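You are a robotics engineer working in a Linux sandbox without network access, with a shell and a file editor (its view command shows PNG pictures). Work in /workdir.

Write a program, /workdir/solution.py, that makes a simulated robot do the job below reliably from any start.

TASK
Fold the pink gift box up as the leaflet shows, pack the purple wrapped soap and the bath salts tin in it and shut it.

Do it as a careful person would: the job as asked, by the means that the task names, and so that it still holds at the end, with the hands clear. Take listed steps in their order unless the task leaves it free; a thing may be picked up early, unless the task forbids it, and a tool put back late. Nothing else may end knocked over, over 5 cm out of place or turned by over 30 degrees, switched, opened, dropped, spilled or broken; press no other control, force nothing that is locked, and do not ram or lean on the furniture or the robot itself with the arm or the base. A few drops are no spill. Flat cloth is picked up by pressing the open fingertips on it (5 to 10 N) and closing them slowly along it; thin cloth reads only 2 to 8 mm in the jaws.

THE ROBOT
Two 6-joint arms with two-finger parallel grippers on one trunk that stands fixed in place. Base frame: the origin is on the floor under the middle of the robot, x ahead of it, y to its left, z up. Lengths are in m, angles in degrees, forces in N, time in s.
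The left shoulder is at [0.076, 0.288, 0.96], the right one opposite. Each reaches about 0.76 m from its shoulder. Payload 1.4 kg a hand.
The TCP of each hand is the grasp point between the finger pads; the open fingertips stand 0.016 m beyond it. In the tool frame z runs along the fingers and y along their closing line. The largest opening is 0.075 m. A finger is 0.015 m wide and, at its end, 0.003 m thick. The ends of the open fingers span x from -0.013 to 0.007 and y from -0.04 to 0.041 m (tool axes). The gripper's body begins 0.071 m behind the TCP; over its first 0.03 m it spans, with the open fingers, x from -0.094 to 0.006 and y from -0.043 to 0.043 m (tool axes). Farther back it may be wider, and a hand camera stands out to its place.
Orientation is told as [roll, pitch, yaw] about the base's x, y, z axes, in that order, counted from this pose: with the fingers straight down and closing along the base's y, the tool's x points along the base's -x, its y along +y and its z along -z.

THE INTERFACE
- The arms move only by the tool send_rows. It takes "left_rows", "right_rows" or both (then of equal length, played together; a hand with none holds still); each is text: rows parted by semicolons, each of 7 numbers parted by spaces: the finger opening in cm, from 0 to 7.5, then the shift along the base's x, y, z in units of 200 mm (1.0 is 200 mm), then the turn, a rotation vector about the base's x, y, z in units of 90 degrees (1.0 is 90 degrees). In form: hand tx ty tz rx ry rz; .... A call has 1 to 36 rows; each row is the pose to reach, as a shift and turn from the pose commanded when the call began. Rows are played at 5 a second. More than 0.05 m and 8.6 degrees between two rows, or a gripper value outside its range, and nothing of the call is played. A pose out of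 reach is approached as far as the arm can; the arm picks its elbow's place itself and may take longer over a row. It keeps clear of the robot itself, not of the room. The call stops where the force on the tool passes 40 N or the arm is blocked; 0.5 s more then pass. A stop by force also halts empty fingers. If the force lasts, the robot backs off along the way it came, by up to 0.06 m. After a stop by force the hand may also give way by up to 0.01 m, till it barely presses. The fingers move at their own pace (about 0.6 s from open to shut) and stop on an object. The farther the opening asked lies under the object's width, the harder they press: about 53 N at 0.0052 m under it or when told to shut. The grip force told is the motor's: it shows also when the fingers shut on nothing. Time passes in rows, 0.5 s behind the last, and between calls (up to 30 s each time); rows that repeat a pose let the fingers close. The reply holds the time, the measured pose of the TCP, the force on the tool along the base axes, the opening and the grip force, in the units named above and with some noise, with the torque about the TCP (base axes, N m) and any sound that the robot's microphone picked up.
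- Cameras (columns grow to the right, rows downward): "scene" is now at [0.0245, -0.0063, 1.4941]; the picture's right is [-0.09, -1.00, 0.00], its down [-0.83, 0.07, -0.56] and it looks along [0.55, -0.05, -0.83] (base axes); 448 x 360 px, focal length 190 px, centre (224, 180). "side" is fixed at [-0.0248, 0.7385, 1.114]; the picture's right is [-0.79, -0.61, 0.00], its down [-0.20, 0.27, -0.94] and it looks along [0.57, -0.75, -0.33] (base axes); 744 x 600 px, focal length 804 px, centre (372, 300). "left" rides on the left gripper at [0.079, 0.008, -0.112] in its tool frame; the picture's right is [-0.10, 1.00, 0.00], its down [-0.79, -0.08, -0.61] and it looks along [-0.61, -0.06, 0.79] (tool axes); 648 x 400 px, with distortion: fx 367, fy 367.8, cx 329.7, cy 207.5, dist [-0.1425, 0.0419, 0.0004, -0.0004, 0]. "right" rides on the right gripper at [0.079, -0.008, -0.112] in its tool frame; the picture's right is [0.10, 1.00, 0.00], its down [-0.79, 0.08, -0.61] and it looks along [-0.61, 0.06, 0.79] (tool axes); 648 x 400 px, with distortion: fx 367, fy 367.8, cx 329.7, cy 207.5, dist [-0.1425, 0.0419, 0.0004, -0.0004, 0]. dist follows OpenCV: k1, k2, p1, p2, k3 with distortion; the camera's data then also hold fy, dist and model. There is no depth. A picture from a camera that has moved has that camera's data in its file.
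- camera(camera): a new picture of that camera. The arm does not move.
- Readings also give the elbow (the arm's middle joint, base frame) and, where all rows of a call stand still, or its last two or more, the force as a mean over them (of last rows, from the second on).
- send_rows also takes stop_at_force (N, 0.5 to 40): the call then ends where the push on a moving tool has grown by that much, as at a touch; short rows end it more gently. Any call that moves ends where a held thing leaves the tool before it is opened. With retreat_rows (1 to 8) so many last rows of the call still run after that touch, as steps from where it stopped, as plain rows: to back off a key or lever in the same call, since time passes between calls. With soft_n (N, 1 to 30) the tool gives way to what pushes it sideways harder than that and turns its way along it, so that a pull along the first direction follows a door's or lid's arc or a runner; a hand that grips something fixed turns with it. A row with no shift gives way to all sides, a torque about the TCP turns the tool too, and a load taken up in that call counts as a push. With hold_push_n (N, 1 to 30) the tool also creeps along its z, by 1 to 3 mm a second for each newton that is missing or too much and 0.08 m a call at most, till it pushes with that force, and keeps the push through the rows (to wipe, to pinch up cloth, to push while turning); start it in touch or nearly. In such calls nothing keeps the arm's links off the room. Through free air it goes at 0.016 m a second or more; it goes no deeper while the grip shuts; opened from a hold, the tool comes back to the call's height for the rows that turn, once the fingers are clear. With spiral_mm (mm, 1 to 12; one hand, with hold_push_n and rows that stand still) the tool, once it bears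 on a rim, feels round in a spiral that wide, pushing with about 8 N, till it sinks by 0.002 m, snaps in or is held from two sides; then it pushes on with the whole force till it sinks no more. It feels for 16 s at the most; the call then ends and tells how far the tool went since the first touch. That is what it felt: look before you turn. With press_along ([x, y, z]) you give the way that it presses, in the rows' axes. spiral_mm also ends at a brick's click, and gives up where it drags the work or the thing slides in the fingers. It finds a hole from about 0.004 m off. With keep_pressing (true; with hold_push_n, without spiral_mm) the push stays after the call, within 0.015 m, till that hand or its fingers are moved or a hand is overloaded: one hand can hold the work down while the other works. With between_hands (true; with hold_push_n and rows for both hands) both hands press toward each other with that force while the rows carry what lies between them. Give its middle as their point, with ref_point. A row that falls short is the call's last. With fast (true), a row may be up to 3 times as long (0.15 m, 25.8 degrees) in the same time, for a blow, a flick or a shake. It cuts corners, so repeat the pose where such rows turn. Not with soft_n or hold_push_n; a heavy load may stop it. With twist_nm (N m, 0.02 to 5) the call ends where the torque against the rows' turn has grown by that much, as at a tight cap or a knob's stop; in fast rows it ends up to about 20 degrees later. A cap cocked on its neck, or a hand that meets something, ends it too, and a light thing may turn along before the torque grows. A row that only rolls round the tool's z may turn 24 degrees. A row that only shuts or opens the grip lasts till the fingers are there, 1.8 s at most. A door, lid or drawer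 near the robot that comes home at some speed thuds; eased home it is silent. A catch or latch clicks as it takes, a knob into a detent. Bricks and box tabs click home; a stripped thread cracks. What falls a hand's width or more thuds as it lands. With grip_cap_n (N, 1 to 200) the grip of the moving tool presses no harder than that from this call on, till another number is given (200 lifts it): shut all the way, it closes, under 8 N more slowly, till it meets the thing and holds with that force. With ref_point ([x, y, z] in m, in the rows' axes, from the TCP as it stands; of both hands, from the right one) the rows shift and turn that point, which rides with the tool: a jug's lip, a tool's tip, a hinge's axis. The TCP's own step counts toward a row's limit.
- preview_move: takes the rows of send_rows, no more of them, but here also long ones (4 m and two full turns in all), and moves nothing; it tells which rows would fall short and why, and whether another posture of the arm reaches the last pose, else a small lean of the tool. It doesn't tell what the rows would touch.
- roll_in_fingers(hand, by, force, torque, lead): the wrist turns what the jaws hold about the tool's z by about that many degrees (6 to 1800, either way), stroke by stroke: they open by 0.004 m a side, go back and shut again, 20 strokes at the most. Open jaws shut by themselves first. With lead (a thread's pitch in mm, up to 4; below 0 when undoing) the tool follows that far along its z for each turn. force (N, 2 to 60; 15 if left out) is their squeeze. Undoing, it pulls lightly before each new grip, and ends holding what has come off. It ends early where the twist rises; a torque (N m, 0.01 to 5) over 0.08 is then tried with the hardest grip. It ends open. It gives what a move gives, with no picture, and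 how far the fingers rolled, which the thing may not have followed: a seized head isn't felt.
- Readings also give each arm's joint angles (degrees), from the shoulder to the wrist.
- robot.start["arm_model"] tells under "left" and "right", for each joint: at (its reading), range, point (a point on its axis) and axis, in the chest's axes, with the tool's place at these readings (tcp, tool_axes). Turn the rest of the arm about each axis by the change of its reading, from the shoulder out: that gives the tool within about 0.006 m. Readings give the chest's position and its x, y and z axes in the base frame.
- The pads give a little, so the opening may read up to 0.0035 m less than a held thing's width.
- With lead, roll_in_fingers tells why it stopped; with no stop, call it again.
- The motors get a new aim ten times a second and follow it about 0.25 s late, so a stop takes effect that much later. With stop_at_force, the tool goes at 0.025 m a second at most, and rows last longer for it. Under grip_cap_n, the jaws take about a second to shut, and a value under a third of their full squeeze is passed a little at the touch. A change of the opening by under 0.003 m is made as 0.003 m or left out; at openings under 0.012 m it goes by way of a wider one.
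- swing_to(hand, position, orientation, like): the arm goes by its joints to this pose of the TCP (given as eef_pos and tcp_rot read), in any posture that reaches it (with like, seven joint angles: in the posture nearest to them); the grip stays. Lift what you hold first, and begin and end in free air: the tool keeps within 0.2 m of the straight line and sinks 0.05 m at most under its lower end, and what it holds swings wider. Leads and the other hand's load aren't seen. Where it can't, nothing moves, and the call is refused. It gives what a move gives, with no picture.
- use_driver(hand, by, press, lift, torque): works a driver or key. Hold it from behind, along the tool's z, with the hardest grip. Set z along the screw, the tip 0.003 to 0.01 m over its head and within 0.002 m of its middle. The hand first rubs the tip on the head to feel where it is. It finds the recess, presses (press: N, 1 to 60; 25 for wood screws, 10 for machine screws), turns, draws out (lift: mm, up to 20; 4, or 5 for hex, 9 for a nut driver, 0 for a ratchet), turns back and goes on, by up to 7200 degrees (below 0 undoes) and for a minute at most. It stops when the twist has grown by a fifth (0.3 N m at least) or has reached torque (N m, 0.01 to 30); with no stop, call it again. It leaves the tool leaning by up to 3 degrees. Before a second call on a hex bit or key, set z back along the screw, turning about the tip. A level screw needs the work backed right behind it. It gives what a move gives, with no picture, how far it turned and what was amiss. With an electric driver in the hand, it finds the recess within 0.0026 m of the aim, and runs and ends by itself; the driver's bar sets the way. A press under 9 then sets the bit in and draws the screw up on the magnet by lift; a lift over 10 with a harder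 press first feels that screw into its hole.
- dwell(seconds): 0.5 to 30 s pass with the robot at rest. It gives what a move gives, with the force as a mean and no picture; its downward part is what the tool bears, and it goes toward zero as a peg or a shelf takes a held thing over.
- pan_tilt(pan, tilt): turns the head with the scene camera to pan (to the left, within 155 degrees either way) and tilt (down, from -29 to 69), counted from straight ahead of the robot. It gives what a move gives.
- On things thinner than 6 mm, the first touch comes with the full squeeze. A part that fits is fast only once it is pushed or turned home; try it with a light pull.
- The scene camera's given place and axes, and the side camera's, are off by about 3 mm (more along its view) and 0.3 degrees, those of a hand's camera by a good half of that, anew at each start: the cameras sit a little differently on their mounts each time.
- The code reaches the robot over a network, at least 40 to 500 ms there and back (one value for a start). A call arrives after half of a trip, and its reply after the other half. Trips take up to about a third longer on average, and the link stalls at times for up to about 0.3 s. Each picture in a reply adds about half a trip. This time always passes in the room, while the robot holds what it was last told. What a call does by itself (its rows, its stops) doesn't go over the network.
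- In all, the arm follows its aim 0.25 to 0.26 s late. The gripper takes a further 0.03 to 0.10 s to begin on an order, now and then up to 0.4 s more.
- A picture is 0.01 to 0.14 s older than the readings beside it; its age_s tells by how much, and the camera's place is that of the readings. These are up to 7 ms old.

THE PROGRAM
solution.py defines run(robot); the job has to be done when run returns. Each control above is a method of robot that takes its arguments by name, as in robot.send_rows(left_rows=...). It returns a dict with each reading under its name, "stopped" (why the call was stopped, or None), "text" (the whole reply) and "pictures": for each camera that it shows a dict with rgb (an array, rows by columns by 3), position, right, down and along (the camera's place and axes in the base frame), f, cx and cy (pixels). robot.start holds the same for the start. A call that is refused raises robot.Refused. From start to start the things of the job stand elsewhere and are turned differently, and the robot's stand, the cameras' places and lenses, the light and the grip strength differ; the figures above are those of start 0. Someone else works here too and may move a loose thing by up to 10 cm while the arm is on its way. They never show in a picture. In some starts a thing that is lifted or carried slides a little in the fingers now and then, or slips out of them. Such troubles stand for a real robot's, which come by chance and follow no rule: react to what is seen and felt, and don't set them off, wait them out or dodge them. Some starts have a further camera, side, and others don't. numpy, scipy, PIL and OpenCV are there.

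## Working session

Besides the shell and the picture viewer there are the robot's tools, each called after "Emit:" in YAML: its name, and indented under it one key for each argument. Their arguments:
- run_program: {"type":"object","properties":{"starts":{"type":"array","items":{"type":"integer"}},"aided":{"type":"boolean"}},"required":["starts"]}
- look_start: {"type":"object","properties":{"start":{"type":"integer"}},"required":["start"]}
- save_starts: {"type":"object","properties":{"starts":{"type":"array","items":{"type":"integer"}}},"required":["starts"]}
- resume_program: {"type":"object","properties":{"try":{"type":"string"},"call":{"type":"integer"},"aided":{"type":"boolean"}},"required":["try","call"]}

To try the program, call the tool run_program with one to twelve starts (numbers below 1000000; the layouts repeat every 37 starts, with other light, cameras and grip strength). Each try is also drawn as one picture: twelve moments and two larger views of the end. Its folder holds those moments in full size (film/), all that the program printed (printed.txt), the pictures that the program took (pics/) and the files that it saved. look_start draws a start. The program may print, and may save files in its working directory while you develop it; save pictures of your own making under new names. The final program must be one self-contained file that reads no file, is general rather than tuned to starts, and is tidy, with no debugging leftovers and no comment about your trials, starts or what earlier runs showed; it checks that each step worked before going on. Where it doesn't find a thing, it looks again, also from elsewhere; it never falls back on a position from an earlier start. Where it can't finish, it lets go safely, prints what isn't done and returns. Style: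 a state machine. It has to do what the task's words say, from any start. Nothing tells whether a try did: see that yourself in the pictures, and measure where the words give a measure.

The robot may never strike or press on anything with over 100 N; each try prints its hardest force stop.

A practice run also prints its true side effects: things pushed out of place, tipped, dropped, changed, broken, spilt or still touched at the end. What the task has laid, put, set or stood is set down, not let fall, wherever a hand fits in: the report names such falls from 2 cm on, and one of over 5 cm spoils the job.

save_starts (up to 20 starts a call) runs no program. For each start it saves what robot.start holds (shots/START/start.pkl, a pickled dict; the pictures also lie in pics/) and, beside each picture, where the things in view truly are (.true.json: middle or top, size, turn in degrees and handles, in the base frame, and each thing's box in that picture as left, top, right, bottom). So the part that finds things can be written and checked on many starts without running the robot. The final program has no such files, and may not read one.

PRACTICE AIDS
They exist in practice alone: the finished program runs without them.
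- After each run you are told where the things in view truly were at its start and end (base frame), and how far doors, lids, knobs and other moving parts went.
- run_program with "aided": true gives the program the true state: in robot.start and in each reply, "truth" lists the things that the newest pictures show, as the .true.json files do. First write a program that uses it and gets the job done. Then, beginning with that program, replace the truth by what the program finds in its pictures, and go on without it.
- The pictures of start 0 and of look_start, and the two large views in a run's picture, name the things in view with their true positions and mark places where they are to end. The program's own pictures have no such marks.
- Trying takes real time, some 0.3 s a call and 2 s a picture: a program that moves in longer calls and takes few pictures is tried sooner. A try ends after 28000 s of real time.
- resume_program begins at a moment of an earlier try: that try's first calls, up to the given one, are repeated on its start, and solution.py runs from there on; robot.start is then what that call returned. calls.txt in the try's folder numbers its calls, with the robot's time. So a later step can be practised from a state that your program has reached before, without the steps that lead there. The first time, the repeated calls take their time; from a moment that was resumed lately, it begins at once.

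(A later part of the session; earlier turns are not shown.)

```bash
cd /workdir; cat src/70_skills.py
```

```text
# ---------------------------------------------------------------- holding and moving the box
# A skill gives plans: the ways of its worker and its holder, then those of later steps that should suit the same place.
# An option o has a flip (which finger is the inner one), a tilt along its crease and a place y (mm) on it.

FLIPS = (1, -1)
TILTS = (-30, -15, 0, 15, 30)


def astride(H, o, plane, point, at=TIP):
    """The tool in a plane that stands on the crease H, with its point at on point (mm outward + 1j mm upward)."""
    F, tilt = bend(plane)[:3, :3], way(o.tilt)
    z, y = -(tilt.real * F[:, 0] + tilt.imag * F[:, 1]), o.flip * F[:, 2]
    R = H[:3, :3] @ np.array([np.cross(y, z), y, z]).T
    return frame(R, apply(H, np.array([point.real, o.y, point.imag]) * MM) - R @ at)


def inner_tip(o, opening):
    return TIP + EY * o.flip * opening / 2


def tip_at(R, point):
    return frame(R, point - R @ TIP)


@functools.cache
def postures():
    return [(lean, turn(np.radians(lean) * np.array([d.real, d.imag, 0])) @ turn(EZ * roll) @ DOWN)
            for lean in (0, 14, 28, 40, 52) for d in way(np.arange(16 if lean else 1) * 22.5) for roll in np.arange(12) * np.pi / 6]


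def fingertip_options():
    """Orientations, in the box's frame, for pushing with the shut fingertips."""
    return [SimpleNamespace(R=R, cost=lean / 300) for lean, R in postures()]


def side_options(sides, places, tilts=(-40, -20, 0, 20, 40)):
    """Grips on side walls. Places and tilts count toward the lid."""
    options = choices(side=sides, flip=FLIPS, tilt=tilts, y=places)
    for o in options:
        o.cost, rearward = abs(o.tilt) / 200, CREASES[o.side][1, 1]
        o.tilt, o.y = o.tilt * rearward, o.y * rearward
    return options


def on_side(box, o):
    return astride(box.hinge(o.side), o, box.angle[o.side], 30 * way(box.angle[o.side]))


def side_ways(options, boxes):
    """Ways to grip a side and keep it while the box passes through these states."""
    def trace(o):
        poses = [on_side(box, o) for box in boxes]
        o.support = apply(poses[0], TIP)
        return [backed(poses[0], 0.045), *poses]

    return Ways(options, trace, [boxes[0], *boxes], 0.026, touch=SIDES)


def take_hold(bench, o, pose_on, opening=0.028):
    bench.approach(o.arm, backed(pose_on(bench.box, o), 0.045), opening)
    o.arm.go(pose_on(bench.box, o), step=0.012, hold=1)
    o.arm.settle(1, 0.0015)
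    o.arm.go(Key(opening=0.0), hold=3)


def let_go(arm, opening=0.022):
    arm.go(Key(opening=opening, push=NONE), hold=2)
    arm.go(backed(arm.aim(), 0.05), step=0.015)


def servo(rig, goals, trims, rounds=3, within=0.003):
    """Moves arms to their keys, and trims their pushes till their fingertips are there."""
    for _ in range(rounds):
        rig.move({arm: [key._replace(push=key.push + trims[arm])] for arm, key in goals.items()}, step=0.004)
        if max(np.linalg.norm(arm.miss()) for arm in goals) < within:
            break
        for arm in goals:
            trims[arm] = np.clip(trims[arm] + arm.miss() * [120, 120, 300], -4, 4)


class Carry:
    """Slides the box over the table, by a side wall or, while it is flat, under the open fingertips."""

    @staticmethod
    def pressing(box, o):
        R = box.place[:3, :3] @ turn(EZ * np.radians(o.roll)) @ turn(EY * np.radians(o.lean)) @ DOWN
        return tip_at(R, box.point(0, 0, 1.5))

    def grips(self, box):
        sides = [name for name in SIDES if box.angle[name] > 60]
        if sides:
            return side_ways(side_options(sides, (0,), np.arange(-40, 41, 20) - box.angle['base'] / 2), [box])

        def trace(o):
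            o.side, o.cost, o.support = None, abs(o.lean) / 150, box.point(0, 0, 0)
            return [self.pressing(box, o)]

        return Ways(choices(roll=range(0, 360, 30), lean=(-40, -20, 0, 20, 40)), trace, [box], 0.075, touch=('base',))

    def do(self, bench, o):
        arm = o.arm
        if o.side:
            take_hold(bench, o, on_side)
            pose = arm.aim()
            arm.go(*(raised(move @ pose, 0.003) for move in o.moves), o.moves[-1] @ pose, step=0.015, turn_step=3.5, carrying=True)
            let_go(arm)
        else:
            bench.approach(arm, raised(self.pressing(bench.box, o), 0.06), 0.075)
            pose = self.pressing(bench.box, o)
            arm.go(raised(pose, 0.01), step=0.015)
            arm.go(pose, Key(push=-9 * EZ), step=0.004)
            drags = np.diff([apply(move @ pose, TIP) for move in o.moves], axis=0)
            arm.go(*(Key(move @ pose, push=-9 * EZ + 3 * drag / (np.linalg.norm(drag) + 0.003))
                     for move, drag in zip(o.moves[1:], drags)), step=0.012, turn_step=2.5, hold=1)
            bench.box = bench.box.at(shift(-arm.miss() * [1, 1, 0]) @ bench.box.place)
            arm.go(Key(arm.pose(), push=-4 * EZ), Key(push=NONE), raised(arm.pose(), 0.07), step=0.015)
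        bench.box = bench.box.at(o.moves[-1] @ bench.box.place)


# ---------------------------------------------------------------- folding

class Stroke:
    """Pins the card with one fingertip and folds a flap with the other.

    A low flap is pinched by its edge, and rises as the hand leans. It springs back by more than half, but after a stroke
    or two it is steep enough to slide on the pad, and the closing finger sweeps it over.
    """
    # Length of the flap, places along it, and how far it must go over in order to rest where it should.
    FLAPS = {'side': (51.2, (-36, -12, 12, 36), 137), 'wing': (43.4, (-12, 0, 12), 166), 'flap': (42.4, (-24, 0, 24), 108)}
    # The hand's outward lean (its dip) when the outer fingertip grazes the table, and when it is beyond the table's edge.
    GRAZE, BEYOND = 2.8, 8
    PATIENCE = 12

    def __init__(self, name):
        self.name, self.label = name, f'fold the {name}'
        self.length, self.places, self.top = self.FLAPS[name.split()[-1]]

    def edge(self, angle, behind):
        """The flap's edge as seen from a pin that is so far behind the crease (mm outward + 1j mm upward)."""
        return (self.length - 1.5j) * way(angle) + behind - 1.5j

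    def behind(self, angle, opening):
        return opening - self.edge(angle, 0).real

    @staticmethod
    def rest(angle):
        """Where a flap comes to rest that was folded so far."""
        return 0.62 * (angle - 10)

    def lift(self, start, dip, most, behind):
        """Steps of the flap's angle, the hand's lean and its opening (mm), while the edge sticks to the pad."""
        angles = np.linspace(start, start + 75, 151)
        edges = self.edge(angles, behind)
        leans = np.degrees(np.angle(edges) - np.arcsin(np.clip((edges[0] * way(dip)).imag / np.abs(edges), -1, 1)))
        return np.c_[angles, leans, (edges * way(-leans)).real][leans <= most][::-10][::-1]

    def sweep(self, start, most, behind):
        """The same while the edge slides up the pad, till at last the fingertip bears on the flap's back."""
        steps = []
        for angle in np.linspace(start, self.top, int(max(self.top - start, 0) / 5) + 2):
            lean = np.clip(angle - 80, 0, most)
            opening = (self.edge(angle, behind) * way(-lean)).real
            if angle > 90 + lean:
                opening = (behind * way(angle).imag + 1.5 + 1.5 * way(angle).real) / way(angle - lean).imag
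            if steps and (opening < 7 or angle > 90 + lean and abs(opening * way(lean) - behind) < 13):
                break
            steps.append((angle, lean, opening))
        return np.array(steps)

    def pin(self, box):
        return -23 * EZ - 4 * box.hinge(self.name)[:3, 0]

    def key(self, box, o, lean, opening, height=0, wider=0):
        pose = astride(box.hinge(self.name), o, 90 + lean, -o.behind - 0.3 * wider + 1.5j, inner_tip(o, (opening + wider) * MM))
        return Key(backed(pose, height * MM), (opening + wider) * MM)

    def opened(self, box, o, height=0):
        """The open hand astride the flap."""
        opening = self.edge(box.angle[self.name], o.behind).real
        return self.key(box, o, -o.dip, opening, height, min(74.5 - opening, 18))

    def hovering(self, box, o):
        return self.opened(box, o, 32 + self.edge(box.angle[self.name], 0).imag)

    def plans(self, bench):
        box, mosts = bench.box, (20, 28, 36, 44)
        start, H = box.angle[self.name], box.hinge(self.name)
        behind, dips = min(52, self.behind(start, 64)), (0,) if start > 20 else (self.GRAZE, self.BEYOND)
        paths = {(dip, most): self.sweep(start, most, behind) if start > 25 else self.lift(start, dip, most, behind)
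                 for dip in dips for most in mosts}

        def trace(o):
            o.behind, path = behind, paths[o.dip, o.most]
            gain = self.rest(path[-1, 0]) - start
            o.cost = abs(o.tilt) / 150 + abs(o.y) / 500 + o.most / 1000
            o.cost += (self.top - path[-1, 0]) / 60 if start > 25 else np.interp(gain, (2, 5, 9, 17), (3, 0.6, 0.3, 0))
            pin, near, far = (apply(H, np.array([(x - behind, o.y + y, 0) for y in (-7, 7)]) * MM) for x in (0, 60, 76))
            o.support = [pin.mean(0), far.mean(0)] if o.dip == self.GRAZE else pin
            if o.dip == self.BEYOND:
                o.void = near
            return [self.hovering(box, o).pose, *(self.key(box, o, *path[i, 1:]).pose for i in (0, len(path) // 2, -1))]

        return [[Ways(choices(flip=FLIPS, tilt=TILTS, y=self.places, dip=dips, most=mosts), trace, [box] * 4, 0.065,
                      skip=family(self.name) | {parent(self.name)}, press=self.pin(box))]]

    def felt(self, box, o):
        """The hand's lean, and how far its pin is behind the crease (mm), as the arm's readings have them."""
        pose = inv(box.hinge(self.name)) @ o.arm.pose()
        return np.degrees(np.arctan2(pose[0, 2], -pose[2, 2])), -apply(pose, inner_tip(o, o.arm.width()))[0] / MM

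    def pin_down(self, box, o, aim):
        """Sets the pin on the card. A grazing fingertip is trimmed till it is on the table, yet light enough to slide."""
        arm, lean = o.arm, -o.dip
        arm.go(self.opened(box, o, 8)._replace(push=NONE), step=0.015, hold=1)
        arm.settle(1, 0.002)
        arm.contact = inner_tip(o, arm.opening)
        arm.go(self.opened(box, o), Key(push=self.pin(box)), step=0.004)
        o.behind += np.clip(self.felt(box, o)[1] - o.behind, -6, 7)
        NOTE('down', self, o, box)
        for _ in range(4 if o.dip == self.GRAZE else 0):
            error = aim - self.felt(box, o)[0]
            if abs(error) > 0.6:
                lean += np.clip(error, -0.9, 0.9)
                arm.go(self.key(box, o, lean, arm.opening / MM))
        return lean

    def squeeze(self, box, o, steps, **options):
        """Moves through steps of lean and opening while the pad bears on the edge with a force that the pin can hold."""
        o.arm.contact = inner_tip(o, steps[0][1] * MM)
        keys = [self.key(box, o, lean, opening)._replace(opening=(opening - 7) * MM) for lean, opening in steps]
        o.arm.go(*keys, step=0.02, turn_step=8, grip_cap_n=10, **options)

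    def do(self, bench, o):
        arm = o.arm
        bench.approach(arm, *self.hovering(bench.box, o)[:2])
        box, start = bench.box, bench.box.angle[self.name]
        lean = self.pin_down(box, o, bench.random.uniform(-1.9, -1.3))
        bench.expect({self.name: start}, high=50)
        if start < 42:
            self.squeeze(box, o, [(lean, self.edge(start if o.dip else 52, o.behind).real)], hold=4 if o.dip else 7)
            NOTE('seize', self, o, box)
        if start >= 42 or not o.dip and arm.width() / MM < self.edge(48, o.behind).real:
            path = self.sweep(max(start, 65), o.most, o.behind)
            arm.contact = inner_tip(o, path[:, 2].mean() * MM)
            arm.go(*(self.key(box, o, *step) for step in path[:, 1:]), step=0.02, turn_step=8, hold=2, grip_cap_n=200)
        else:
            o.behind = np.clip(self.behind(start, arm.width() / MM), o.behind - 5, o.behind + 5)
            path = self.lift(start, o.dip, o.most, o.behind)
            self.squeeze(box, o, path[1:, 1:], hold=1)
        top, lean, opening = path[-1]
        NOTE(f'top {top:.0f}', self, o, box)
        bench.expect({self.name: max(start, self.rest(top))}, high=20)
        bench.rig.wait(15 if top > self.top - 15 else 4)
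        back = np.linspace((lean, opening), (min(lean, 12), min(self.edge(start, o.behind).real + 15, 74)), 7)[1:]
        arm.go(*(self.key(box, o, *step) for step in back), Key(push=NONE), self.key(box, o, *back[-1], 70))


class Ear:
    """One hand holds the opposite side while the other turns an ear in."""
    PATIENCE = 4

    def __init__(self, name, top):
        self.name, self.top, self.label = name, top, f'fold the {name}'

    def on_ear(self, box, o, angle=None):
        angle = box.angle[self.name] if angle is None else angle
        return astride(box.hinge(self.name), o, angle, 38 * way(angle))

    def plans(self, bench):
        box, up = bench.box, np.sign(bench.box.hinge(self.name)[2, 1])
        angles = np.linspace(box.angle[self.name], self.top, 6)

        def trace(o):
            o.cost = abs(o.tilt * up - 85) / 100
            poses = [self.on_ear(box, o, angle) for angle in angles]
            return [backed(poses[0], 0.045), *poses]

        worker = Ways(choices(flip=FLIPS, tilt=up * np.array([55, 65, 75, 85, 95, 105, 115]), y=[3 * up]), trace, [box] * 7, 0.02,
                      skip=(self.name, parent(self.name)))
        opposite = [side for side in SIDES if side != parent(self.name)]
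        return [[worker, side_ways(side_options(opposite, (-25, 0, 20)), [box])]]

    def do(self, bench, o, holder):
        take_hold(bench, holder, on_side)
        take_hold(bench, o, self.on_ear, 0.024)
        box, rest = bench.box, 0.55 * self.top
        bench.expect({self.name: rest}, high=20)
        o.arm.go(*(self.on_ear(box, o, angle) for angle in np.linspace(box.angle[self.name], self.top, 30)[1:]), hold=1)
        bench.rig.wait(15)
        o.arm.go(*(self.on_ear(box, o, angle) for angle in np.linspace(self.top, rest, 12)[1:]))
        let_go(o.arm, 0.02)
        let_go(holder.arm)


class RollFront:
    """Raises the front wall and rolls it over the ears, in one sweep of a fingertip."""
    label, PATIENCE = 'roll the front wall in', 4
    ROLLED = dict(zip(FRONT, (90, 73, 105)))

    def __init__(self):
        # The inner fingertip's place (mm), the hand's plane, its opening (mm) and its push, all round the front crease.
        self.under = [(135 + 40j, 55, 0, 0), (115 + 14j, 55, 0, 0), (88 + 8j, 55, 0, 0)]
        self.up = [((90 - 3j) * way(a), 55 + 35 * max(0, a - 30) / 60, 0, 2.2j * way(a)) for a in range(15, 91, 15)]
        self.over = [(51.1j + 6.7 * way(90 + a / 2) + (36 - 3j) * way(90 + a), 90, opening, 5j * way(90 + a))
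                     for a, opening in zip(range(15, 151, 15), (20, 40, 55, 55, 55, 55, 55, 51, 43, 33))]

    @staticmethod
    def key(H, o, point, plane, opening, push):
        pose = astride(H, o, plane, point, inner_tip(o, (opening + 3) * MM))
        return Key(pose, opening * MM, H[:3, :3] @ [np.real(push), 0, np.imag(push)])

    def plans(self, bench):
        box = bench.box
        sweep = [self.under[0], self.under[2], self.up[2], self.up[5], self.over[3], self.over[6], (-10 + 16j, 90, 7, 0)]

        def trace(o):
            o.cost = abs(o.tilt) / 100 + abs(o.y) / 200
            return [self.key(box.hinge('front wall'), o, *step).pose for step in sweep]

        worker = Ways(choices(flip=FLIPS, tilt=TILTS, y=(-30, -15, 0, 15, 30)), trace, [box] * len(sweep), 0.045,
                      skip=(*FRONT, *FRONT_EARS, 'base'))
        upright = box.bent(dict.fromkeys(SIDES, 89))
        states = [box, box.bent({'base': 10}), upright.bent({**dict.fromkeys(FRONT_EARS, 90), 'front wall': 90, 'wall top': 90, 'inner wall': 0})]
        return [[worker, side_ways(side_options(SIDES, (0, 10, 20)), states)]]

    def do(self, bench, o, holder):
        """The held side leans out, so that the rising wall gets under its ear, and is then stood up for the roll."""
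        arm, other = o.arm, holder.arm
        take_hold(bench, holder, on_side)
        bench.box = bench.box.bent({holder.side: 73})
        other.go(Key(on_side(bench.box, holder), push=-2 * EZ), step=0.005)
        bench.approach(arm, self.key(bench.box.hinge('front wall'), o, 150 + 60j, 55, 0, 0).pose, 0.0)
        box, level, offset = bench.box, other.aim(), other.aim() @ inv(other.pose())
        bench.expect({**self.ROLLED, **dict.fromkeys(FRONT_EARS + SIDES, 88)}, dict(zip(FRONT, (51, 46, 61))), dict(zip(FRONT, (45, 5, 5))),
                     {name: box.angle[name] for name in FRONT + FRONT_EARS + SIDES}, low=-10, high=10)

        def place():
            moved = other.pose() @ inv(other.aim()) @ offset @ box.place
            return lying(*moved[:2, 3], heading(moved))

        def keys(steps):
            return [self.key(box.at(place()).hinge('front wall'), o, *step) for step in steps]

        under = keys(self.under)
        other.go(box.bent({'base': 10}).frames['base'] @ inv(box.frames['base']) @ level, turn_step=3, hold=1)
        arm.go(*under, step=0.012)
        other.go(level, Key(push=-10 * EZ), turn_step=3)
        arm.go(*keys(self.up[:5]), step=0.008)
        other.go(on_side(box.bent({holder.side: 89}), holder) @ inv(on_side(box, holder)) @ level, turn_step=3)
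        arm.go(*keys(self.up[5:] + self.over[:6]), step=0.008, hold=1)
        down = 5
        for point, plane, opening, _ in self.over[6:]:
            for _ in range(5):
                arm.go(*keys([(point, plane, opening, -1j * down)]), step=0.008, hold=1)
                if arm.miss()[2] > -0.004:
                    break
                down = min(down + 3, 18)
            down = min(down, 8)
        arm.go(*keys([(-10 + 16j, 90, 7, -4j)]), step=0.004)
        arm.go(Key(opening=0.0, push=NONE), hold=4)
        let_go(arm, 0.03)
        bench.box = bench.box.at(place())
        let_go(other)


class LockFront:
    """Squeezes the rolled wall till its tabs find their slots, then presses them home."""
    label, PATIENCE = 'click the front wall home', 5

    @staticmethod
    def pose(box, o, point):
        return astride(box.hinge('front wall'), o, 90, point)

    def plans(self, bench):
        def trace(o):
            o.cost, o.support = abs(o.tilt) / 50, bench.box.point(0, -67, 0)
            return [self.pose(bench.box, o, -4 + height * 1j) for height in (90, 55, 12)]

        return [[Ways(choices(flip=FLIPS, tilt=TILTS, y=[0]), trace, [bench.box] * 3, 0.03, skip=FRONT + FRONT_EARS)]]

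    def do(self, bench, o):
        arm, rig = o.arm, bench.rig
        bench.approach(arm, self.pose(bench.box, o, -4 + 90j), 0.036)
        pose, rig.heard = functools.partial(self.pose, bench.box, o), ''
        bench.expect(dict.fromkeys(FRONT, 90), RollFront.ROLLED, dict(zip(FRONT, (51, 46, 61))), low=-20, high=20)
        arm.go(pose(-4 + 60j), pose(-4 + 12j), step=0.012, hold=1)
        arm.settle()
        for force in (15, 25):
            arm.go(Key(opening=0.0), hold=8, grip_cap_n=force)
            arm.go(Key(push=-10 * EZ), hold=2)
            arm.go(Key(push=NONE), Key(opening=0.024), hold=2)
        arm.go(pose(-4 + 70j), Key(opening=0.0), hold=3, step=0.015, grip_cap_n=200)
        arm.go(pose(-5 + 60j), hold=1)
        arm.settle()
        arm.go(pose(-5 + 54j), step=0.003)
        for force in (10, 18, 26):
            arm.go(Key(push=-force * EZ), hold=2)
        arm.go(Key(push=NONE), pose(-5 + 100j))
        bench.clicks += rig.heard.count('click')


class RaiseBack:
    """Folds the back wall up by pinning the lid and tipping the rest over onto it. The lid stays flat for its own folds."""
    label, PATIENCE = 'fold the back wall up', 4

    @staticmethod
    def tipped(box, angle):
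        return box.bent({'base': angle, 'back wall': 0, 'lid': 0})

    def pushing(self, box, o, angle, off=0):
        R = box.place[:3, :3] @ turn(-EX * np.radians(0.4 * angle)) @ o.R
        return tip_at(R, self.tipped(box, angle).behind('front wall', 0, -107.5, off))

    @staticmethod
    def pinning(box, o, height=0):
        return tip_at(box.place[:3, :3] @ o.R, box.point(0, 200, 1.5 + height, 'lid'))

    def plans(self, bench):
        box = bench.box
        angles = np.linspace(box.angle['base'] + box.angle['back wall'], 90, 5)

        def pin(o):
            o.support = box.point(0, 200, 0)
            return [self.pinning(box, o, 60), self.pinning(self.tipped(box, 90), o)]

        worker = Ways(fingertip_options(), lambda o: [self.pushing(box, o, angles[0], 25), *(self.pushing(box, o, a) for a in angles)],
                      [self.tipped(box, a) for a in (angles[0], *angles)], 0.0, touch=FRONT)
        return [[worker, Ways(fingertip_options()[::2], pin, [box, self.tipped(box, 90)], 0.0, touch=('lid',))]]

    def do(self, bench, o, holder):
        arm, other = o.arm, holder.arm
        bench.approach(other, self.pinning(bench.box, holder, 60), 0.0)
        box = bench.box
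        start = box.angle['base'] + box.angle['back wall']
        states = [box.bent({'back wall': box.angle['back wall'] * t, 'lid': box.angle['lid'] * t}) for t in (1, 0.7, 0.4, 0)]
        other.go(self.pinning(box, holder, 8), step=0.02)
        other.go(*(self.pinning(state, holder) for state in states), Key(push=-15 * EZ), step=0.005)
        bench.box = self.tipped(box, start)
        bench.approach(arm, self.pushing(box, o, start, 25), 0.0)
        box = bench.box
        bench.fixed['back wall'] = 0
        bench.expect({'base': 50, 'lid': 1}, {'base': 0, 'back wall': 40, 'lid': 3}, low=-20, high=20)

        def key(angle):
            return Key(self.pushing(box, o, angle), push=self.tipped(box, angle).frames['base'][:3, 1] * (1 + 5 * angle / 90))

        arm.go(*(key(angle) for angle in np.linspace(start, 90, 10)), step=0.01)
        servo(bench.rig, {arm: key(91)}, {arm: NONE}, 5)
        bench.rig.wait(25)
        arm.go(*(Key(self.pushing(box, o, angle), push=NONE) for angle in (80, 65, 50, 40)), self.pushing(box, o, 40, 30), step=0.01)
        other.go(Key(push=NONE), self.pinning(box, holder, 60), step=0.02)


class SetDown:
    """Stands the tipped box on its base again."""
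    label, PATIENCE = 'stand the box on its base', 3

    @staticmethod
    def states(box, count):
        return [box.bent({'base': box.angle['base'] * (1 - t), 'back wall': box.angle['base'] * t}) for t in np.linspace(0, 1, count)]

    def plans(self, bench):
        return [[side_ways(side_options(SIDES, (-20, 0), (-45, -35, -25, -15)), self.states(bench.box, 3))]]

    def do(self, bench, o):
        take_hold(bench, o, on_side)
        states = self.states(bench.box, 8)
        bench.fixed['base'], bench.box = 0, states[-1]
        bench.expect({name: bench.box.angle[name] for name in ('back wall', 'lid')}, states[0].angle, low=-20, high=10)
        o.arm.go(*(on_side(state, o) for state in states[1:]), turn_step=3, hold=1)
        let_go(o.arm)
```

```bash
cd /workdir; cat src/75_pack.py src/90_dev.py; cat dev/build.py dev/log.sh dev/part.sh
```

```text
# ---------------------------------------------------------------- packing and shutting

class Pack:
    """Lifts a gift and sets it down in its half of the box."""
    PATIENCE = 5

    def __init__(self, gift):
        self.gift, self.label = gift, f'pack the {gift.name}'

    def grip(self, o):
        """The tool's pose on the gift, and the gift's place in the tool once the pads have squared it up."""
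        gift, level = self.gift, turn(EZ * np.radians(o.roll))
        R = turn(EY * np.radians(o.lean)) @ DOWN
        canted = gift.place[:3, :3] @ level @ turn(EX * np.radians(o.cant))
        deep = gift.size[2] - 0.004 - gift.size[1] / 2 * abs(way(o.cant).imag) - 0.005 * abs(way(o.lean).imag)
        pose = tip_at(canted @ R, gift.place[:3, 3] - EZ * deep)
        return pose, inv(pose) @ frame(canted, gift.place[:3, 3])

    def takes(self, bench):
        gift = self.gift

        def trace(o):
            pose, o.cost = self.grip(o)[0], abs(o.cant) / 40 + abs(o.lean) / 150
            return [raised(backed(pose, 0.02), 0.04), pose]

        options = choices(roll=range(0, 360, 20 if gift.round else 180), lean=(0, -12, 12, -25, 25, -38, 38),
                          cant=(0,) if gift.round else (0, -6, 6, -12, 12))
        touch = ('base',) if bench.holds(gift) else ()
        ways = Ways(options, trace, [bench.box] * 2, 0.068, touch, ignore=('tray', gift.name))
        return [o for arm in bench.arms.values() for o in bench.planner.picks(ways, arm, np.eye(4))]

    def setting(self, box, o):
        spot = np.array([o.half * (36 if self.gift.round else 31), 5, 2.5]) * MM + EZ * self.gift.size[2]
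        return box.place @ frame(turn(EZ * np.radians(o.end)), spot) @ inv(self.grip(o)[1])

    def ways(self, bench):
        halves = [-np.sign(apply(inv(bench.box.place), gift.place[:3, 3])[0]) for gift in bench.packed] or (1, -1)
        options = [SimpleNamespace(roll=o.roll, lean=o.lean, cant=o.cant, cost=o.cost, hand=o.arm.hand, half=half, end=end)
                   for o in self.takes(bench) for half in halves for end in ((0, 180) if self.gift.round else (90, -90))]

        def trace(o):
            pose = self.setting(bench.box, o)
            o.support = apply(pose, TIP)
            return [raised(pose, 0.062), pose]

        return Ways(options, trace, [bench.box] * 2, self.gift.size[1] + 0.01, touch=('base',))

    def plans(self, bench):
        return [[self.ways(bench)], *Shut().plans(bench)]

    def do(self, bench, o):
        arm, gift = o.arm, self.gift
        bench.approach(arm, raised(self.setting(bench.box, o), 0.08), 0.068)
        seen_at_box = arm.chain
        bench.planner.things.pop(gift.name, None)
        bench.travel(arm, raised(backed(self.grip(o)[0], 0.02), 0.04))
        before, found = gift.place, gift.find([arm.picture()], gift.place[:3, 3], 0.02)
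        if found is None or np.linalg.norm(found[:3, 3] - before[:3, 3]) > 0.015:
            gift.place = None
            raise Setback(f'the {gift.name} is not where it was')
        change = 0 if gift.round else (heading(found) - heading(before) + 90) % 180 - 90
        gift.place = lying(*found[:2, 3], heading(before) + change, found[2, 3])
        (pose, held), bench.hunted = self.grip(o), gift
        arm.go(backed(pose, 0.02), pose, step=0.012, hold=1)
        arm.settle()
        arm.go(Key(opening=0.0), hold=7, grip_cap_n=gift.force)
        if not -0.006 < arm.width() - gift.size[1] < 0.009:
            raise Setback(f'the {gift.name} is not in the fingers')
        arm.load = apply(held, Block(np.eye(4), -gift.size * [0.5, 0.5, 1], gift.size * [0.5, 0.5, 0]).corners())
        arm.go(raised(pose, 0.03), step=0.012, carrying=True)
        pose = self.setting(bench.box, o)
        bench.travel(arm, raised(pose, 0.062))
        arm.chain = seen_at_box
        arm.go(raised(pose, 0.05), pose, step=0.01, hold=1, carrying=True)
        arm.go(Key(push=-2 * EZ), hold=1, carrying=True)
        arm.load, gift.place = None, pose @ held
        arm.go(Key(opening=gift.size[1] + 0.01, push=NONE), hold=3, grip_cap_n=200)
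        arm.go(raised(pose, 0.08), step=0.015)


class Pull:
    """Hooks a gift that is too far off to be gripped, and draws it nearer."""
    PATIENCE = 3

    def __init__(self, gift):
        self.gift, self.label = gift, f'draw the {gift.name} nearer'

    def poses(self, o):
        place = self.gift.place @ frame(turn(EZ * np.radians(o.roll)))
        R = place[:3, :3] @ turn(EX * np.radians(o.lean)) @ turn(EZ * o.flip * np.pi / 2) @ DOWN
        return [tip_at(R, apply(place, np.array([0, y, z]) * MM)) for y, z in ((42, 30), (42, -11), (-30, -11), (-20, 30))]

    def plans(self, bench):
        def trace(o):
            o.cost = o.lean / 150
            return self.poses(o)

        away = [roll for roll in (0, 180) if self.gift.place[:2, 1] @ self.gift.place[:2, 3] * way(roll).real > 0]
        return [[Ways(choices(roll=away, flip=FLIPS, lean=(10, 20, 30, 40, 50)), trace, [bench.box] * 4, 0.045, ignore=('tray', self.gift.name))]]

    def do(self, bench, o):
        poses, bench.hunted = self.poses(o), self.gift
        bench.travel(o.arm, poses[0], 0.045)
        o.arm.go(*poses[1:], step=0.008)


class Shut:
    """One hand swings the lid over, while the other keeps the box from sliding and then tucks the flap in."""
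    label, PATIENCE = 'shut the lid', 6
    # Angles of the back wall and the lid, the place on the lid that is pushed (mm), and the hand's lean.
    SWING = [(72, 18, 110, 35), (84, 28, 92, 35), (90, 40, 72, 35), (90, 52, 65, 35), (90, 63, 64, 35),
             (90, 72, 65, 30), (90, 80, 66, 26), (90, 90, 66, 21)]

    @staticmethod
    def state(box, wall, lid, flap=None):
        return box.bent({'back wall': wall, 'lid': lid, 'flap': box.angle['flap'] if flap is None else flap})

    def swing(self, box):
        """States of the box, with the place of the leading fingertip and the lean of its hand."""
        wall, lid = box.angle['back wall'], box.angle['lid']
        if lid > 25:
            first = [(box, box.behind('lid', 0, 190, off), 35) for off in (45, 12, -2)]
        else:
            half = self.state(box, max(wall, (wall + 72) / 2), max(lid, (lid + 18) / 2))
            first = [(state, state.point(0, 255.6, -1.5, 'lid') + box.place[:3, :3] @ [0, off, -0.015], 35)
                     for state, off in ((box, 0.04), (box, 0.01), (half, 0.008))]
        states = [self.state(box, max(w, wall), max(a, min(lid, 63))) for w, a, _, _ in self.SWING]
        return first + [(state, state.behind('lid', 0, 122.7 + (y if lid <= 25 else min(y, 67)), -2), lean)
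                        for state, (_, _, y, lean) in zip(states, self.SWING)]

    @staticmethod
    def pushing(box, o, point, lean):
        H = box.hinge('back wall')
        x, _, z = apply(inv(H), point) / MM
        return astride(H, o, 90 - lean, x + 1j * z, inner_tip(o, 0.078))

    def tuck(self, box):
        """States of the box, with the place of the shut fingertips."""
        over, on_flap = self.state(box, 90, 63), [self.state(box, 90, *angles) for angles in ((63,), (63, 85), (63, 114), (72, 110))]
        return ([(box, box.point(0, -100, 60))] + [(over, box.point(0, y, z)) for y, z in ((-77, 42), (-112, 55), (-110, 105))]
                + [(state, state.behind('flap', 0, 284.6, off)) for state, off in zip(on_flap, (6, 0, 0, 0))])

    def plans(self, bench):
        box = bench.box
        swing, tuck = self.swing(box), self.tuck(box)
        swing = swing[:8:-1] + swing[:9]

        def trace(o):
            o.cost, o.support = abs(o.tilt) / 150, box.point(0, 0, 0)
            return [self.pushing(box, o, point, lean) for _, point, lean in swing]

        holder = Ways(choices(flip=FLIPS, tilt=TILTS, y=[0]), trace, [state for state, _, _ in swing], 0.075,
                      skip=(*BACK_EARS, 'back wall', 'lid', 'flap'))
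        worker = Ways(fingertip_options(), lambda o: [tip_at(box.place[:3, :3] @ o.R, point) for _, point in tuck],
                      [state for state, _ in tuck], 0.0, touch=('flap', *FRONT))
        return [[worker, holder]]

    def do(self, bench, o, holder):
        arm, other, rig = o.arm, holder.arm, bench.rig
        R = bench.box.place[:3, :3] @ o.R
        bench.approach(arm, tip_at(R, self.tuck(bench.box)[0][1]), 0.0)
        bench.approach(other, self.pushing(bench.box, holder, *self.swing(bench.box)[0][1:]), 0.075)
        box = bench.box
        swing = [self.pushing(box, holder, point, lean) for _, point, lean in self.swing(box)]
        tuck, back, rest = [tip_at(R, point) for _, point in self.tuck(box)], box.place[:3, 1], box.angle['flap']
        bench.expect({'back wall': 89, 'lid': 91, 'flap': 87}, {'back wall': 52, 'lid': 45, 'flap': rest},
                     {'back wall': 85, 'lid': 65, 'flap': rest}, low=-15, high=8)
        arm.go(tuck[1], step=0.01)
        other.contact = inner_tip(holder, 0.075)
        other.go(swing[1], step=0.01)
        pushes = ((0.5, 0), (1, 0), (1.5, 0), (2, 0.5), (1.5, 1), (1, 1.5))
        other.go(*(Key(pose, push=-back * a - EZ * b) for pose, (a, b) in zip(swing[2:], pushes)), Key(push=-1.5 * EZ), step=0.008, hold=1)
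        arm.go(*tuck[2:5], step=0.012)
        other.contact, trims = inner_tip(holder, -0.075), {arm: NONE, other: NONE}
        for lid, flap, pose in [(63, angle, swing[7]) for angle in np.linspace(rest, 114, 5)[1:]] + [(72, 112, swing[8])]:
            state = self.state(box, 90, lid, flap)
            push = state.frames['flap'][:3, 2] * 0.1 * (flap - rest)
            servo(rig, {arm: Key(tip_at(R, state.behind('flap', 0, 284.6)), push=push),
                        other: Key(pose, push=-back * (0.5 + 0.8 * push @ back) - 1.5 * EZ)}, trims)
        other.contact = inner_tip(holder, 0.075)
        other.go(Key(swing[9], push=other.push - 6 * EZ), step=0.004, hold=1)
        rig.move({arm: [Key(push=NONE), shift(-0.03 * back) @ arm.aim()], other: [Key(push=-back - 6 * EZ), Key()]}, step=0.01)
        other.go(Key(swing[10], push=-back - 4 * EZ), step=0.004, hold=2)
        rig.wait(30)
        other.go(Key(push=NONE), backed(other.aim(), 0.05), step=0.01)


# ================================================================ development hooks
import base64, io, pickle, time, zlib, traceback, os
CONFIG = {}
#CONFIG#
DEV = SimpleNamespace(out=None, calls=0, truth={}, t=0, pics=0, job=None, cpu=0, views=[])
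def P(*a):
    if DEV.out is None: DEV.out = open('out.txt', 'w')
    print(f'[{DEV.calls} t{DEV.t:.0f} c{time.process_time() - DEV.cpu:.0f}]', *a, file=DEV.out, flush=True)
def fm(v): return ','.join(str(int(round(x))) for x in v)
def short(n): return n.replace('pink gift box ', '').replace('lid wing', 'wing').replace('lid flap', 'flap')
def ab(k): return ''.join(w[0] for w in k.split()) if ' ' in k else k
def angles(A): return ' '.join(f'{ab(k)}={v:.0f}' for k, v in A.items() if abs(v) > 1.5)
def true_box():
    t = DEV.truth.get('pink gift box')
    if not t: return ''
    A = {short(k): v['now'] for k, v in DEV.truth.items() if k.startswith('pink gift box ') and 'now' in v}
    return f"{fm(np.array(t['centre']) * 1000)} yaw {t['yaw']:.1f} tilt {t.get('tilt', 0):.0f} " + angles({k: A[k] for k in PANELS if k in A})
def est_box(box): return f"{fm(box.point(0, 0, 0, 'base') * 1000)} yaw {wrapped(heading(box.place)):.1f} " + angles(box.angle)

def tru(name): return next((v['now'] for k, v in DEV.truth.items() if short(k) == name), 0)
def NOTE(s, skill, o, box):
    if not DEV.truth or not CONFIG.get('notes', 1): return
    arm = o.arm; H = box.hinge(skill.name); R = H[:3, :3].T; z = -(R @ arm.pose()[:3, 2]); a = tru(skill.name)
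    tips = [apply(inv(H) @ arm.pose(), inner_tip(o, m * arm.width())) * 1000 for m in (1, -1)]
    P(f'   {s:7} a={a:5.1f} lean {np.degrees(np.arctan2(-z[0], z[2])):5.1f} w {arm.width() * 1000:.1f} g {arm.grip()} pin {fm(tips[0])} out {fm(tips[1])}',
      'card', fm(R @ (DEV.truth['pink gift box']['centre'] - box.point(0, 0, 0, 'base')) * 1000), 'F', fm(R @ arm.rig.reading[arm.hand + '_force']), 'cmd', fm([np.linalg.norm(gap(arm.commanded, arm.read())[:3]) * 1000]))
_call = Rig.call
def call(self, name, **k):
    try: r = _call(self, name, **k)
    except Setback as e: P('REFUSED', name, e); raise
    DEV.calls += 1; DEV.t = r.get('time', DEV.t)
    for t in r.get('truth') or []: DEV.truth[t['name']] = t
    if name == 'camera' and CONFIG.get('pics', 1):
        for c, p in r['pictures'].items(): cv2.imwrite(f'my_{DEV.calls:04d}_{c}.jpg', p['rgb'][..., ::-1], [cv2.IMWRITE_JPEG_QUALITY, 92])
    if r.get('stopped'): P('  stopped:', r['stopped'][:90])
    if 'heard' in r['text']: P('  ', re.findall('heard:.*', r['text']))
    if 'out of reach' in r['text']: P('   out of reach')
    return r
Rig.call = call

def changes():
    now = true_box().replace('yaw ', 'y=').replace('tilt ', 't=').split(); old = getattr(DEV, 'told', []); DEV.told = now
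    return ' '.join([w for w in now if w not in old] + [w.split('=')[0] + '=0' for w in old if '=' in w and not any(v.startswith(w.split('=')[0] + '=') for v in now)])
_move = Rig.move
def move(self, keys, **k):
    f = sys._getframe(1)
    while f.f_code.co_name in ('go', 'move'): f = f.f_back
    try: _move(self, keys, **k)
    finally:
        if CONFIG.get('moves', 1) and f.f_code.co_name not in ('travel',):
            for a in keys:
                P(f"    {f.f_code.co_name[:4]}:{f.f_lineno % 1000} {a.hand[0]} miss {fm(a.miss() * 1000)} w{a.width() * 1000:.0f} {'p ' + fm(a.push) if a.push.any() else ''} F {fm(self.reading[a.hand + '_force'])}",
                  changes() if CONFIG.get('moves', 1) > 1 else '')
import sys
Rig.move = move

def traced(cls, name, before=None, after=None):
    old = getattr(cls, name)
    def new(self, *a, **k):
        if before: before(self, *a, **k)
        r = old(self, *a, **k)
        if after: after(self, r, *a, **k)
        return r
    new.__name__ = name
    setattr(cls, name, new)

def light(view):
    v = copy.copy(view); v.__dict__.pop('odds', None); v.__dict__.pop('arm', None)
    return dict(pose=v.pose, f=v.f, centre=v.centre, size=v.size, clear=cv2.imencode('.png', v.clear)[1], jpg=cv2.imencode('.jpg', v.rgb[..., ::-1], [cv2.IMWRITE_JPEG_QUALITY, 96])[1])
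def keep(kind, bench, views, **more):
    if CONFIG.get('pics', 1):
        pickle.dump(dict(views=[light(v) for v in views], place=bench.box.place, angle=bench.box.angle, fixed=bench.fixed, unsure=bench.unsure,
                         guesses=[g.angle for g in bench.guesses], truth=DEV.truth, **more), open(f'v_{DEV.calls:04d}_{kind}.pkl', 'wb'))
def fit_text(f): return f'n {f.count}/{f.expected} share {f.share:.2f} score {f.score:.0f} missed {[ab(m) for m in f.missed]}'
def explained(b, f, views):
    P('  explain', len(views), fit_text(f), '|', est_box(f.box))
    keep('look', b, views, fit=(f.box.place, f.box.angle, [v.pose for v in f.views]))
traced(Bench, 'explain', None, explained)
traced(Bench, 'look', None, lambda b, r: (P('SEEN ', est_box(b.box)), P('TRUE ', true_box())))
traced(Bench, 'register', None, lambda b, f, v, reach: (P('  register', fit_text(f), fm(gap(f.views[0].pose, v.pose) * np.repeat([1000, 57.3], 3))),
                                                      keep('reg', b, [v], fit=(f.box.place, f.box.angle, [u.pose for u in f.views]))))
traced(Bench, 'survey', None, lambda b, r, pan: P('SURVEY', est_box(b.box), '| true', true_box(), '| edge', fm(b.planner.edge[:2, 3] * 1000),
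       {k: fm(t.pose[:3, 3] * 1000) for k, t in b.planner.things.items()}))
traced(Bench, 'find', None, lambda b, r, g: P('FOUND', g.name, fm(g.place[:3, 3] * 1000), round(heading(g.place)), 'packed' * (g in b.packed),
       '| true', [(fm(np.array(t['centre']) * 1000), t.get('yaw')) for k, t in DEV.truth.items() if k == g.name]))
_fit_arm = fit_arm
def fit_arm(arm, fits, values, centre):
    v, m = _fit_arm(arm, fits, values, centre)
    P('  cal', arm.hand, np.degrees(v[:6]).round(1), 'moved', fm(v[12:15] * 1000), np.degrees(v[15:]).round(1), 'misfit', m.round(1)); return v, m
_refine = refine
def refine(views, box, *a):
    f = _refine(views, box, *a)
    if sys._getframe(1).f_code.co_name == 'glance':
        P('  glance', fit_text(f), 'view', (gap(f.views[0].pose, views[0].pose) * np.repeat([1000, 57.3], 3)).round(1), 'box', fm(gap(f.box.place, box.place)[:2] * 1000))
        keep('glance', DEV.job.bench, views, fit=(f.box.place, f.box.angle, [u.pose for u in f.views]))
    return f
def option(o): return o.arm.hand + ' ' + ' '.join(f'{k}={v:.2f}' if isinstance(v, float) else f'{k}={v}' for k, v in vars(o).items() if np.isscalar(v))
def chose(j, r):
    if r.__name__ == 'carry': P('== CARRY for', j.skill.label, option(j.leg), '->', est_box(j.bench.box.at(j.leg.moves[-1] @ j.bench.box.place))[:24])
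    elif r.__name__ == 'work': P('== WORK', j.skill.label, ' | '.join(map(option, j.picks)))
    else: P('==', r.__name__)

class Saver(pickle.Pickler):
    def persistent_id(self, o):
        if o is DEV.job.bench.rig.robot: return 'robot'
        if isinstance(o, type) and globals().get(o.__name__) is o and o.__module__ == Box.__module__: return 'class ' + o.__name__
        if callable(o) and getattr(o, '__name__', '') == '<lambda>': return 'tint %d' % [g.tint for g in DEV.job.bench.gifts].index(o)
        if isinstance(o, np.ndarray) and o.size > 200000 and (o.ndim == 3 or o.dtype == np.float32): return 'none'
        if o is DEV.job.bench.rig.reading: return 'reading'
class Loader(pickle.Unpickler):
    def persistent_load(self, k):
        return {'robot': DEV.robot, 'none': None, 'reading': DEV.robot.start}[k] if ' ' not in k else globals().get(k[6:], SimpleNamespace) if k[0] == 'c' else gifts()[int(k[5:])].tint
class Stop(BaseException): pass
def choosing(j):
    if CONFIG.get('save', 1):
        b = io.BytesIO(); Saver(b).dump((j, DEV.calls, DEV.truth)); open(f'state_{DEV.calls:04d}.bin', 'wb').write(zlib.compress(b.getvalue()))
    if any(s.label.endswith(w) for w in CONFIG.get('until', []) for s in j.open_steps()) or DEV.t > CONFIG.get('time', 1e9) + DEV.t0: raise Stop
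traced(Job, 'choose', choosing, chose)
_print = print
def print(*a, **k):
    if 'file' not in k: P('PRINT', *a)
    _print(*a, **k)

def run(robot):
    DEV.cpu, DEV.robot, DEV.t0 = time.process_time(), robot, robot.start.get('time', 0)
    try:
        if 'state' in CONFIG:
            DEV.job, DEV.calls, DEV.truth = Loader(io.BytesIO(zlib.decompress(base64.b64decode(CONFIG['state'])))).load()
            DEV.job.start = DEV.job.choose
            exec(CONFIG.get('patch', ''), globals(), dict(job=DEV.job, bench=DEV.job.bench))
        else:
            for t in robot.start.get('truth') or []: DEV.truth[t['name']] = t
            DEV.job = Job(robot)
        DEV.job.run()
    except Stop: P('STOP')
    except Exception: P('CRASH', traceback.format_exc()); _print('CRASH', traceback.format_exc()[-300:])
    P('END', true_box(), dict(DEV.job.tries), 'setbacks', DEV.job.setbacks)
"""build.py [final] [key=value ...] [state=run/state_N.bin]"""
import sys, glob, base64, ast
final = 'final' in sys.argv[1:]
text = '\n\n'.join(open(f).read().strip('\n') + '\n' for f in sorted(glob.glob('/workdir/src/[1-8]*.py')))
if not final:
    cfg, extra = {}, ''
    for a in sys.argv[1:]:
        k, v = a.split('=', 1)
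        if k == 'state':
            r, n = v.split(':'); v = base64.b64encode(open(glob.glob(f'/workdir/runs/{r}*/state_{int(n):04d}.bin')[0], 'rb').read()).decode()
        elif k == 'until': v = v.split(',')
        elif k == 'extra': extra = open(f'/workdir/dev/{v}.py').read()
        elif k != "patch": v = eval(v)
        cfg[k] = v
    text += open('/workdir/src/90_dev.py').read().replace('#CONFIG#', f'CONFIG = {cfg!r}') + extra
compile(text, 'solution.py', 'exec'); open('/workdir/solution.py', 'w').write(text); print(len(text.splitlines()), 'lines')
#!/bin/bash
# log.sh [grep -v pattern] [max lines] : newest runs (newer than solution.py)
cd /workdir; date +%H:%M
for r in $(find runs -maxdepth 1 -mindepth 1 -type d -newer solution.py | sort); do
  [ -f $r/out.txt ] && [ $r/out.txt -nt solution.py ] || continue
  echo "#### $r"; grep -v "${1:-explain\|glance\|SEEN\|register\|  cal }" $r/out.txt | sed 's/ c[0-9]*\]/]/; s/  */ /g' | cut -c1-${3:-130} | head -${2:-70}
done
#!/bin/bash
# part.sh run from to [exclude] [width]: log lines by call number
awk -v a=$2 -v b=$3 '{n=substr($1,2)+0; if (n>=a && n<=b) print}' /workdir/runs/$1/out.txt | grep -v "${4:-explain\|glance\|SEEN\|register\|  cal }" | sed 's/ c[0-9]*\]/]/; s/  */ /g; s/ tilt 0//; s/ yaw / y/' | cut -c1-${5:-170}
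```

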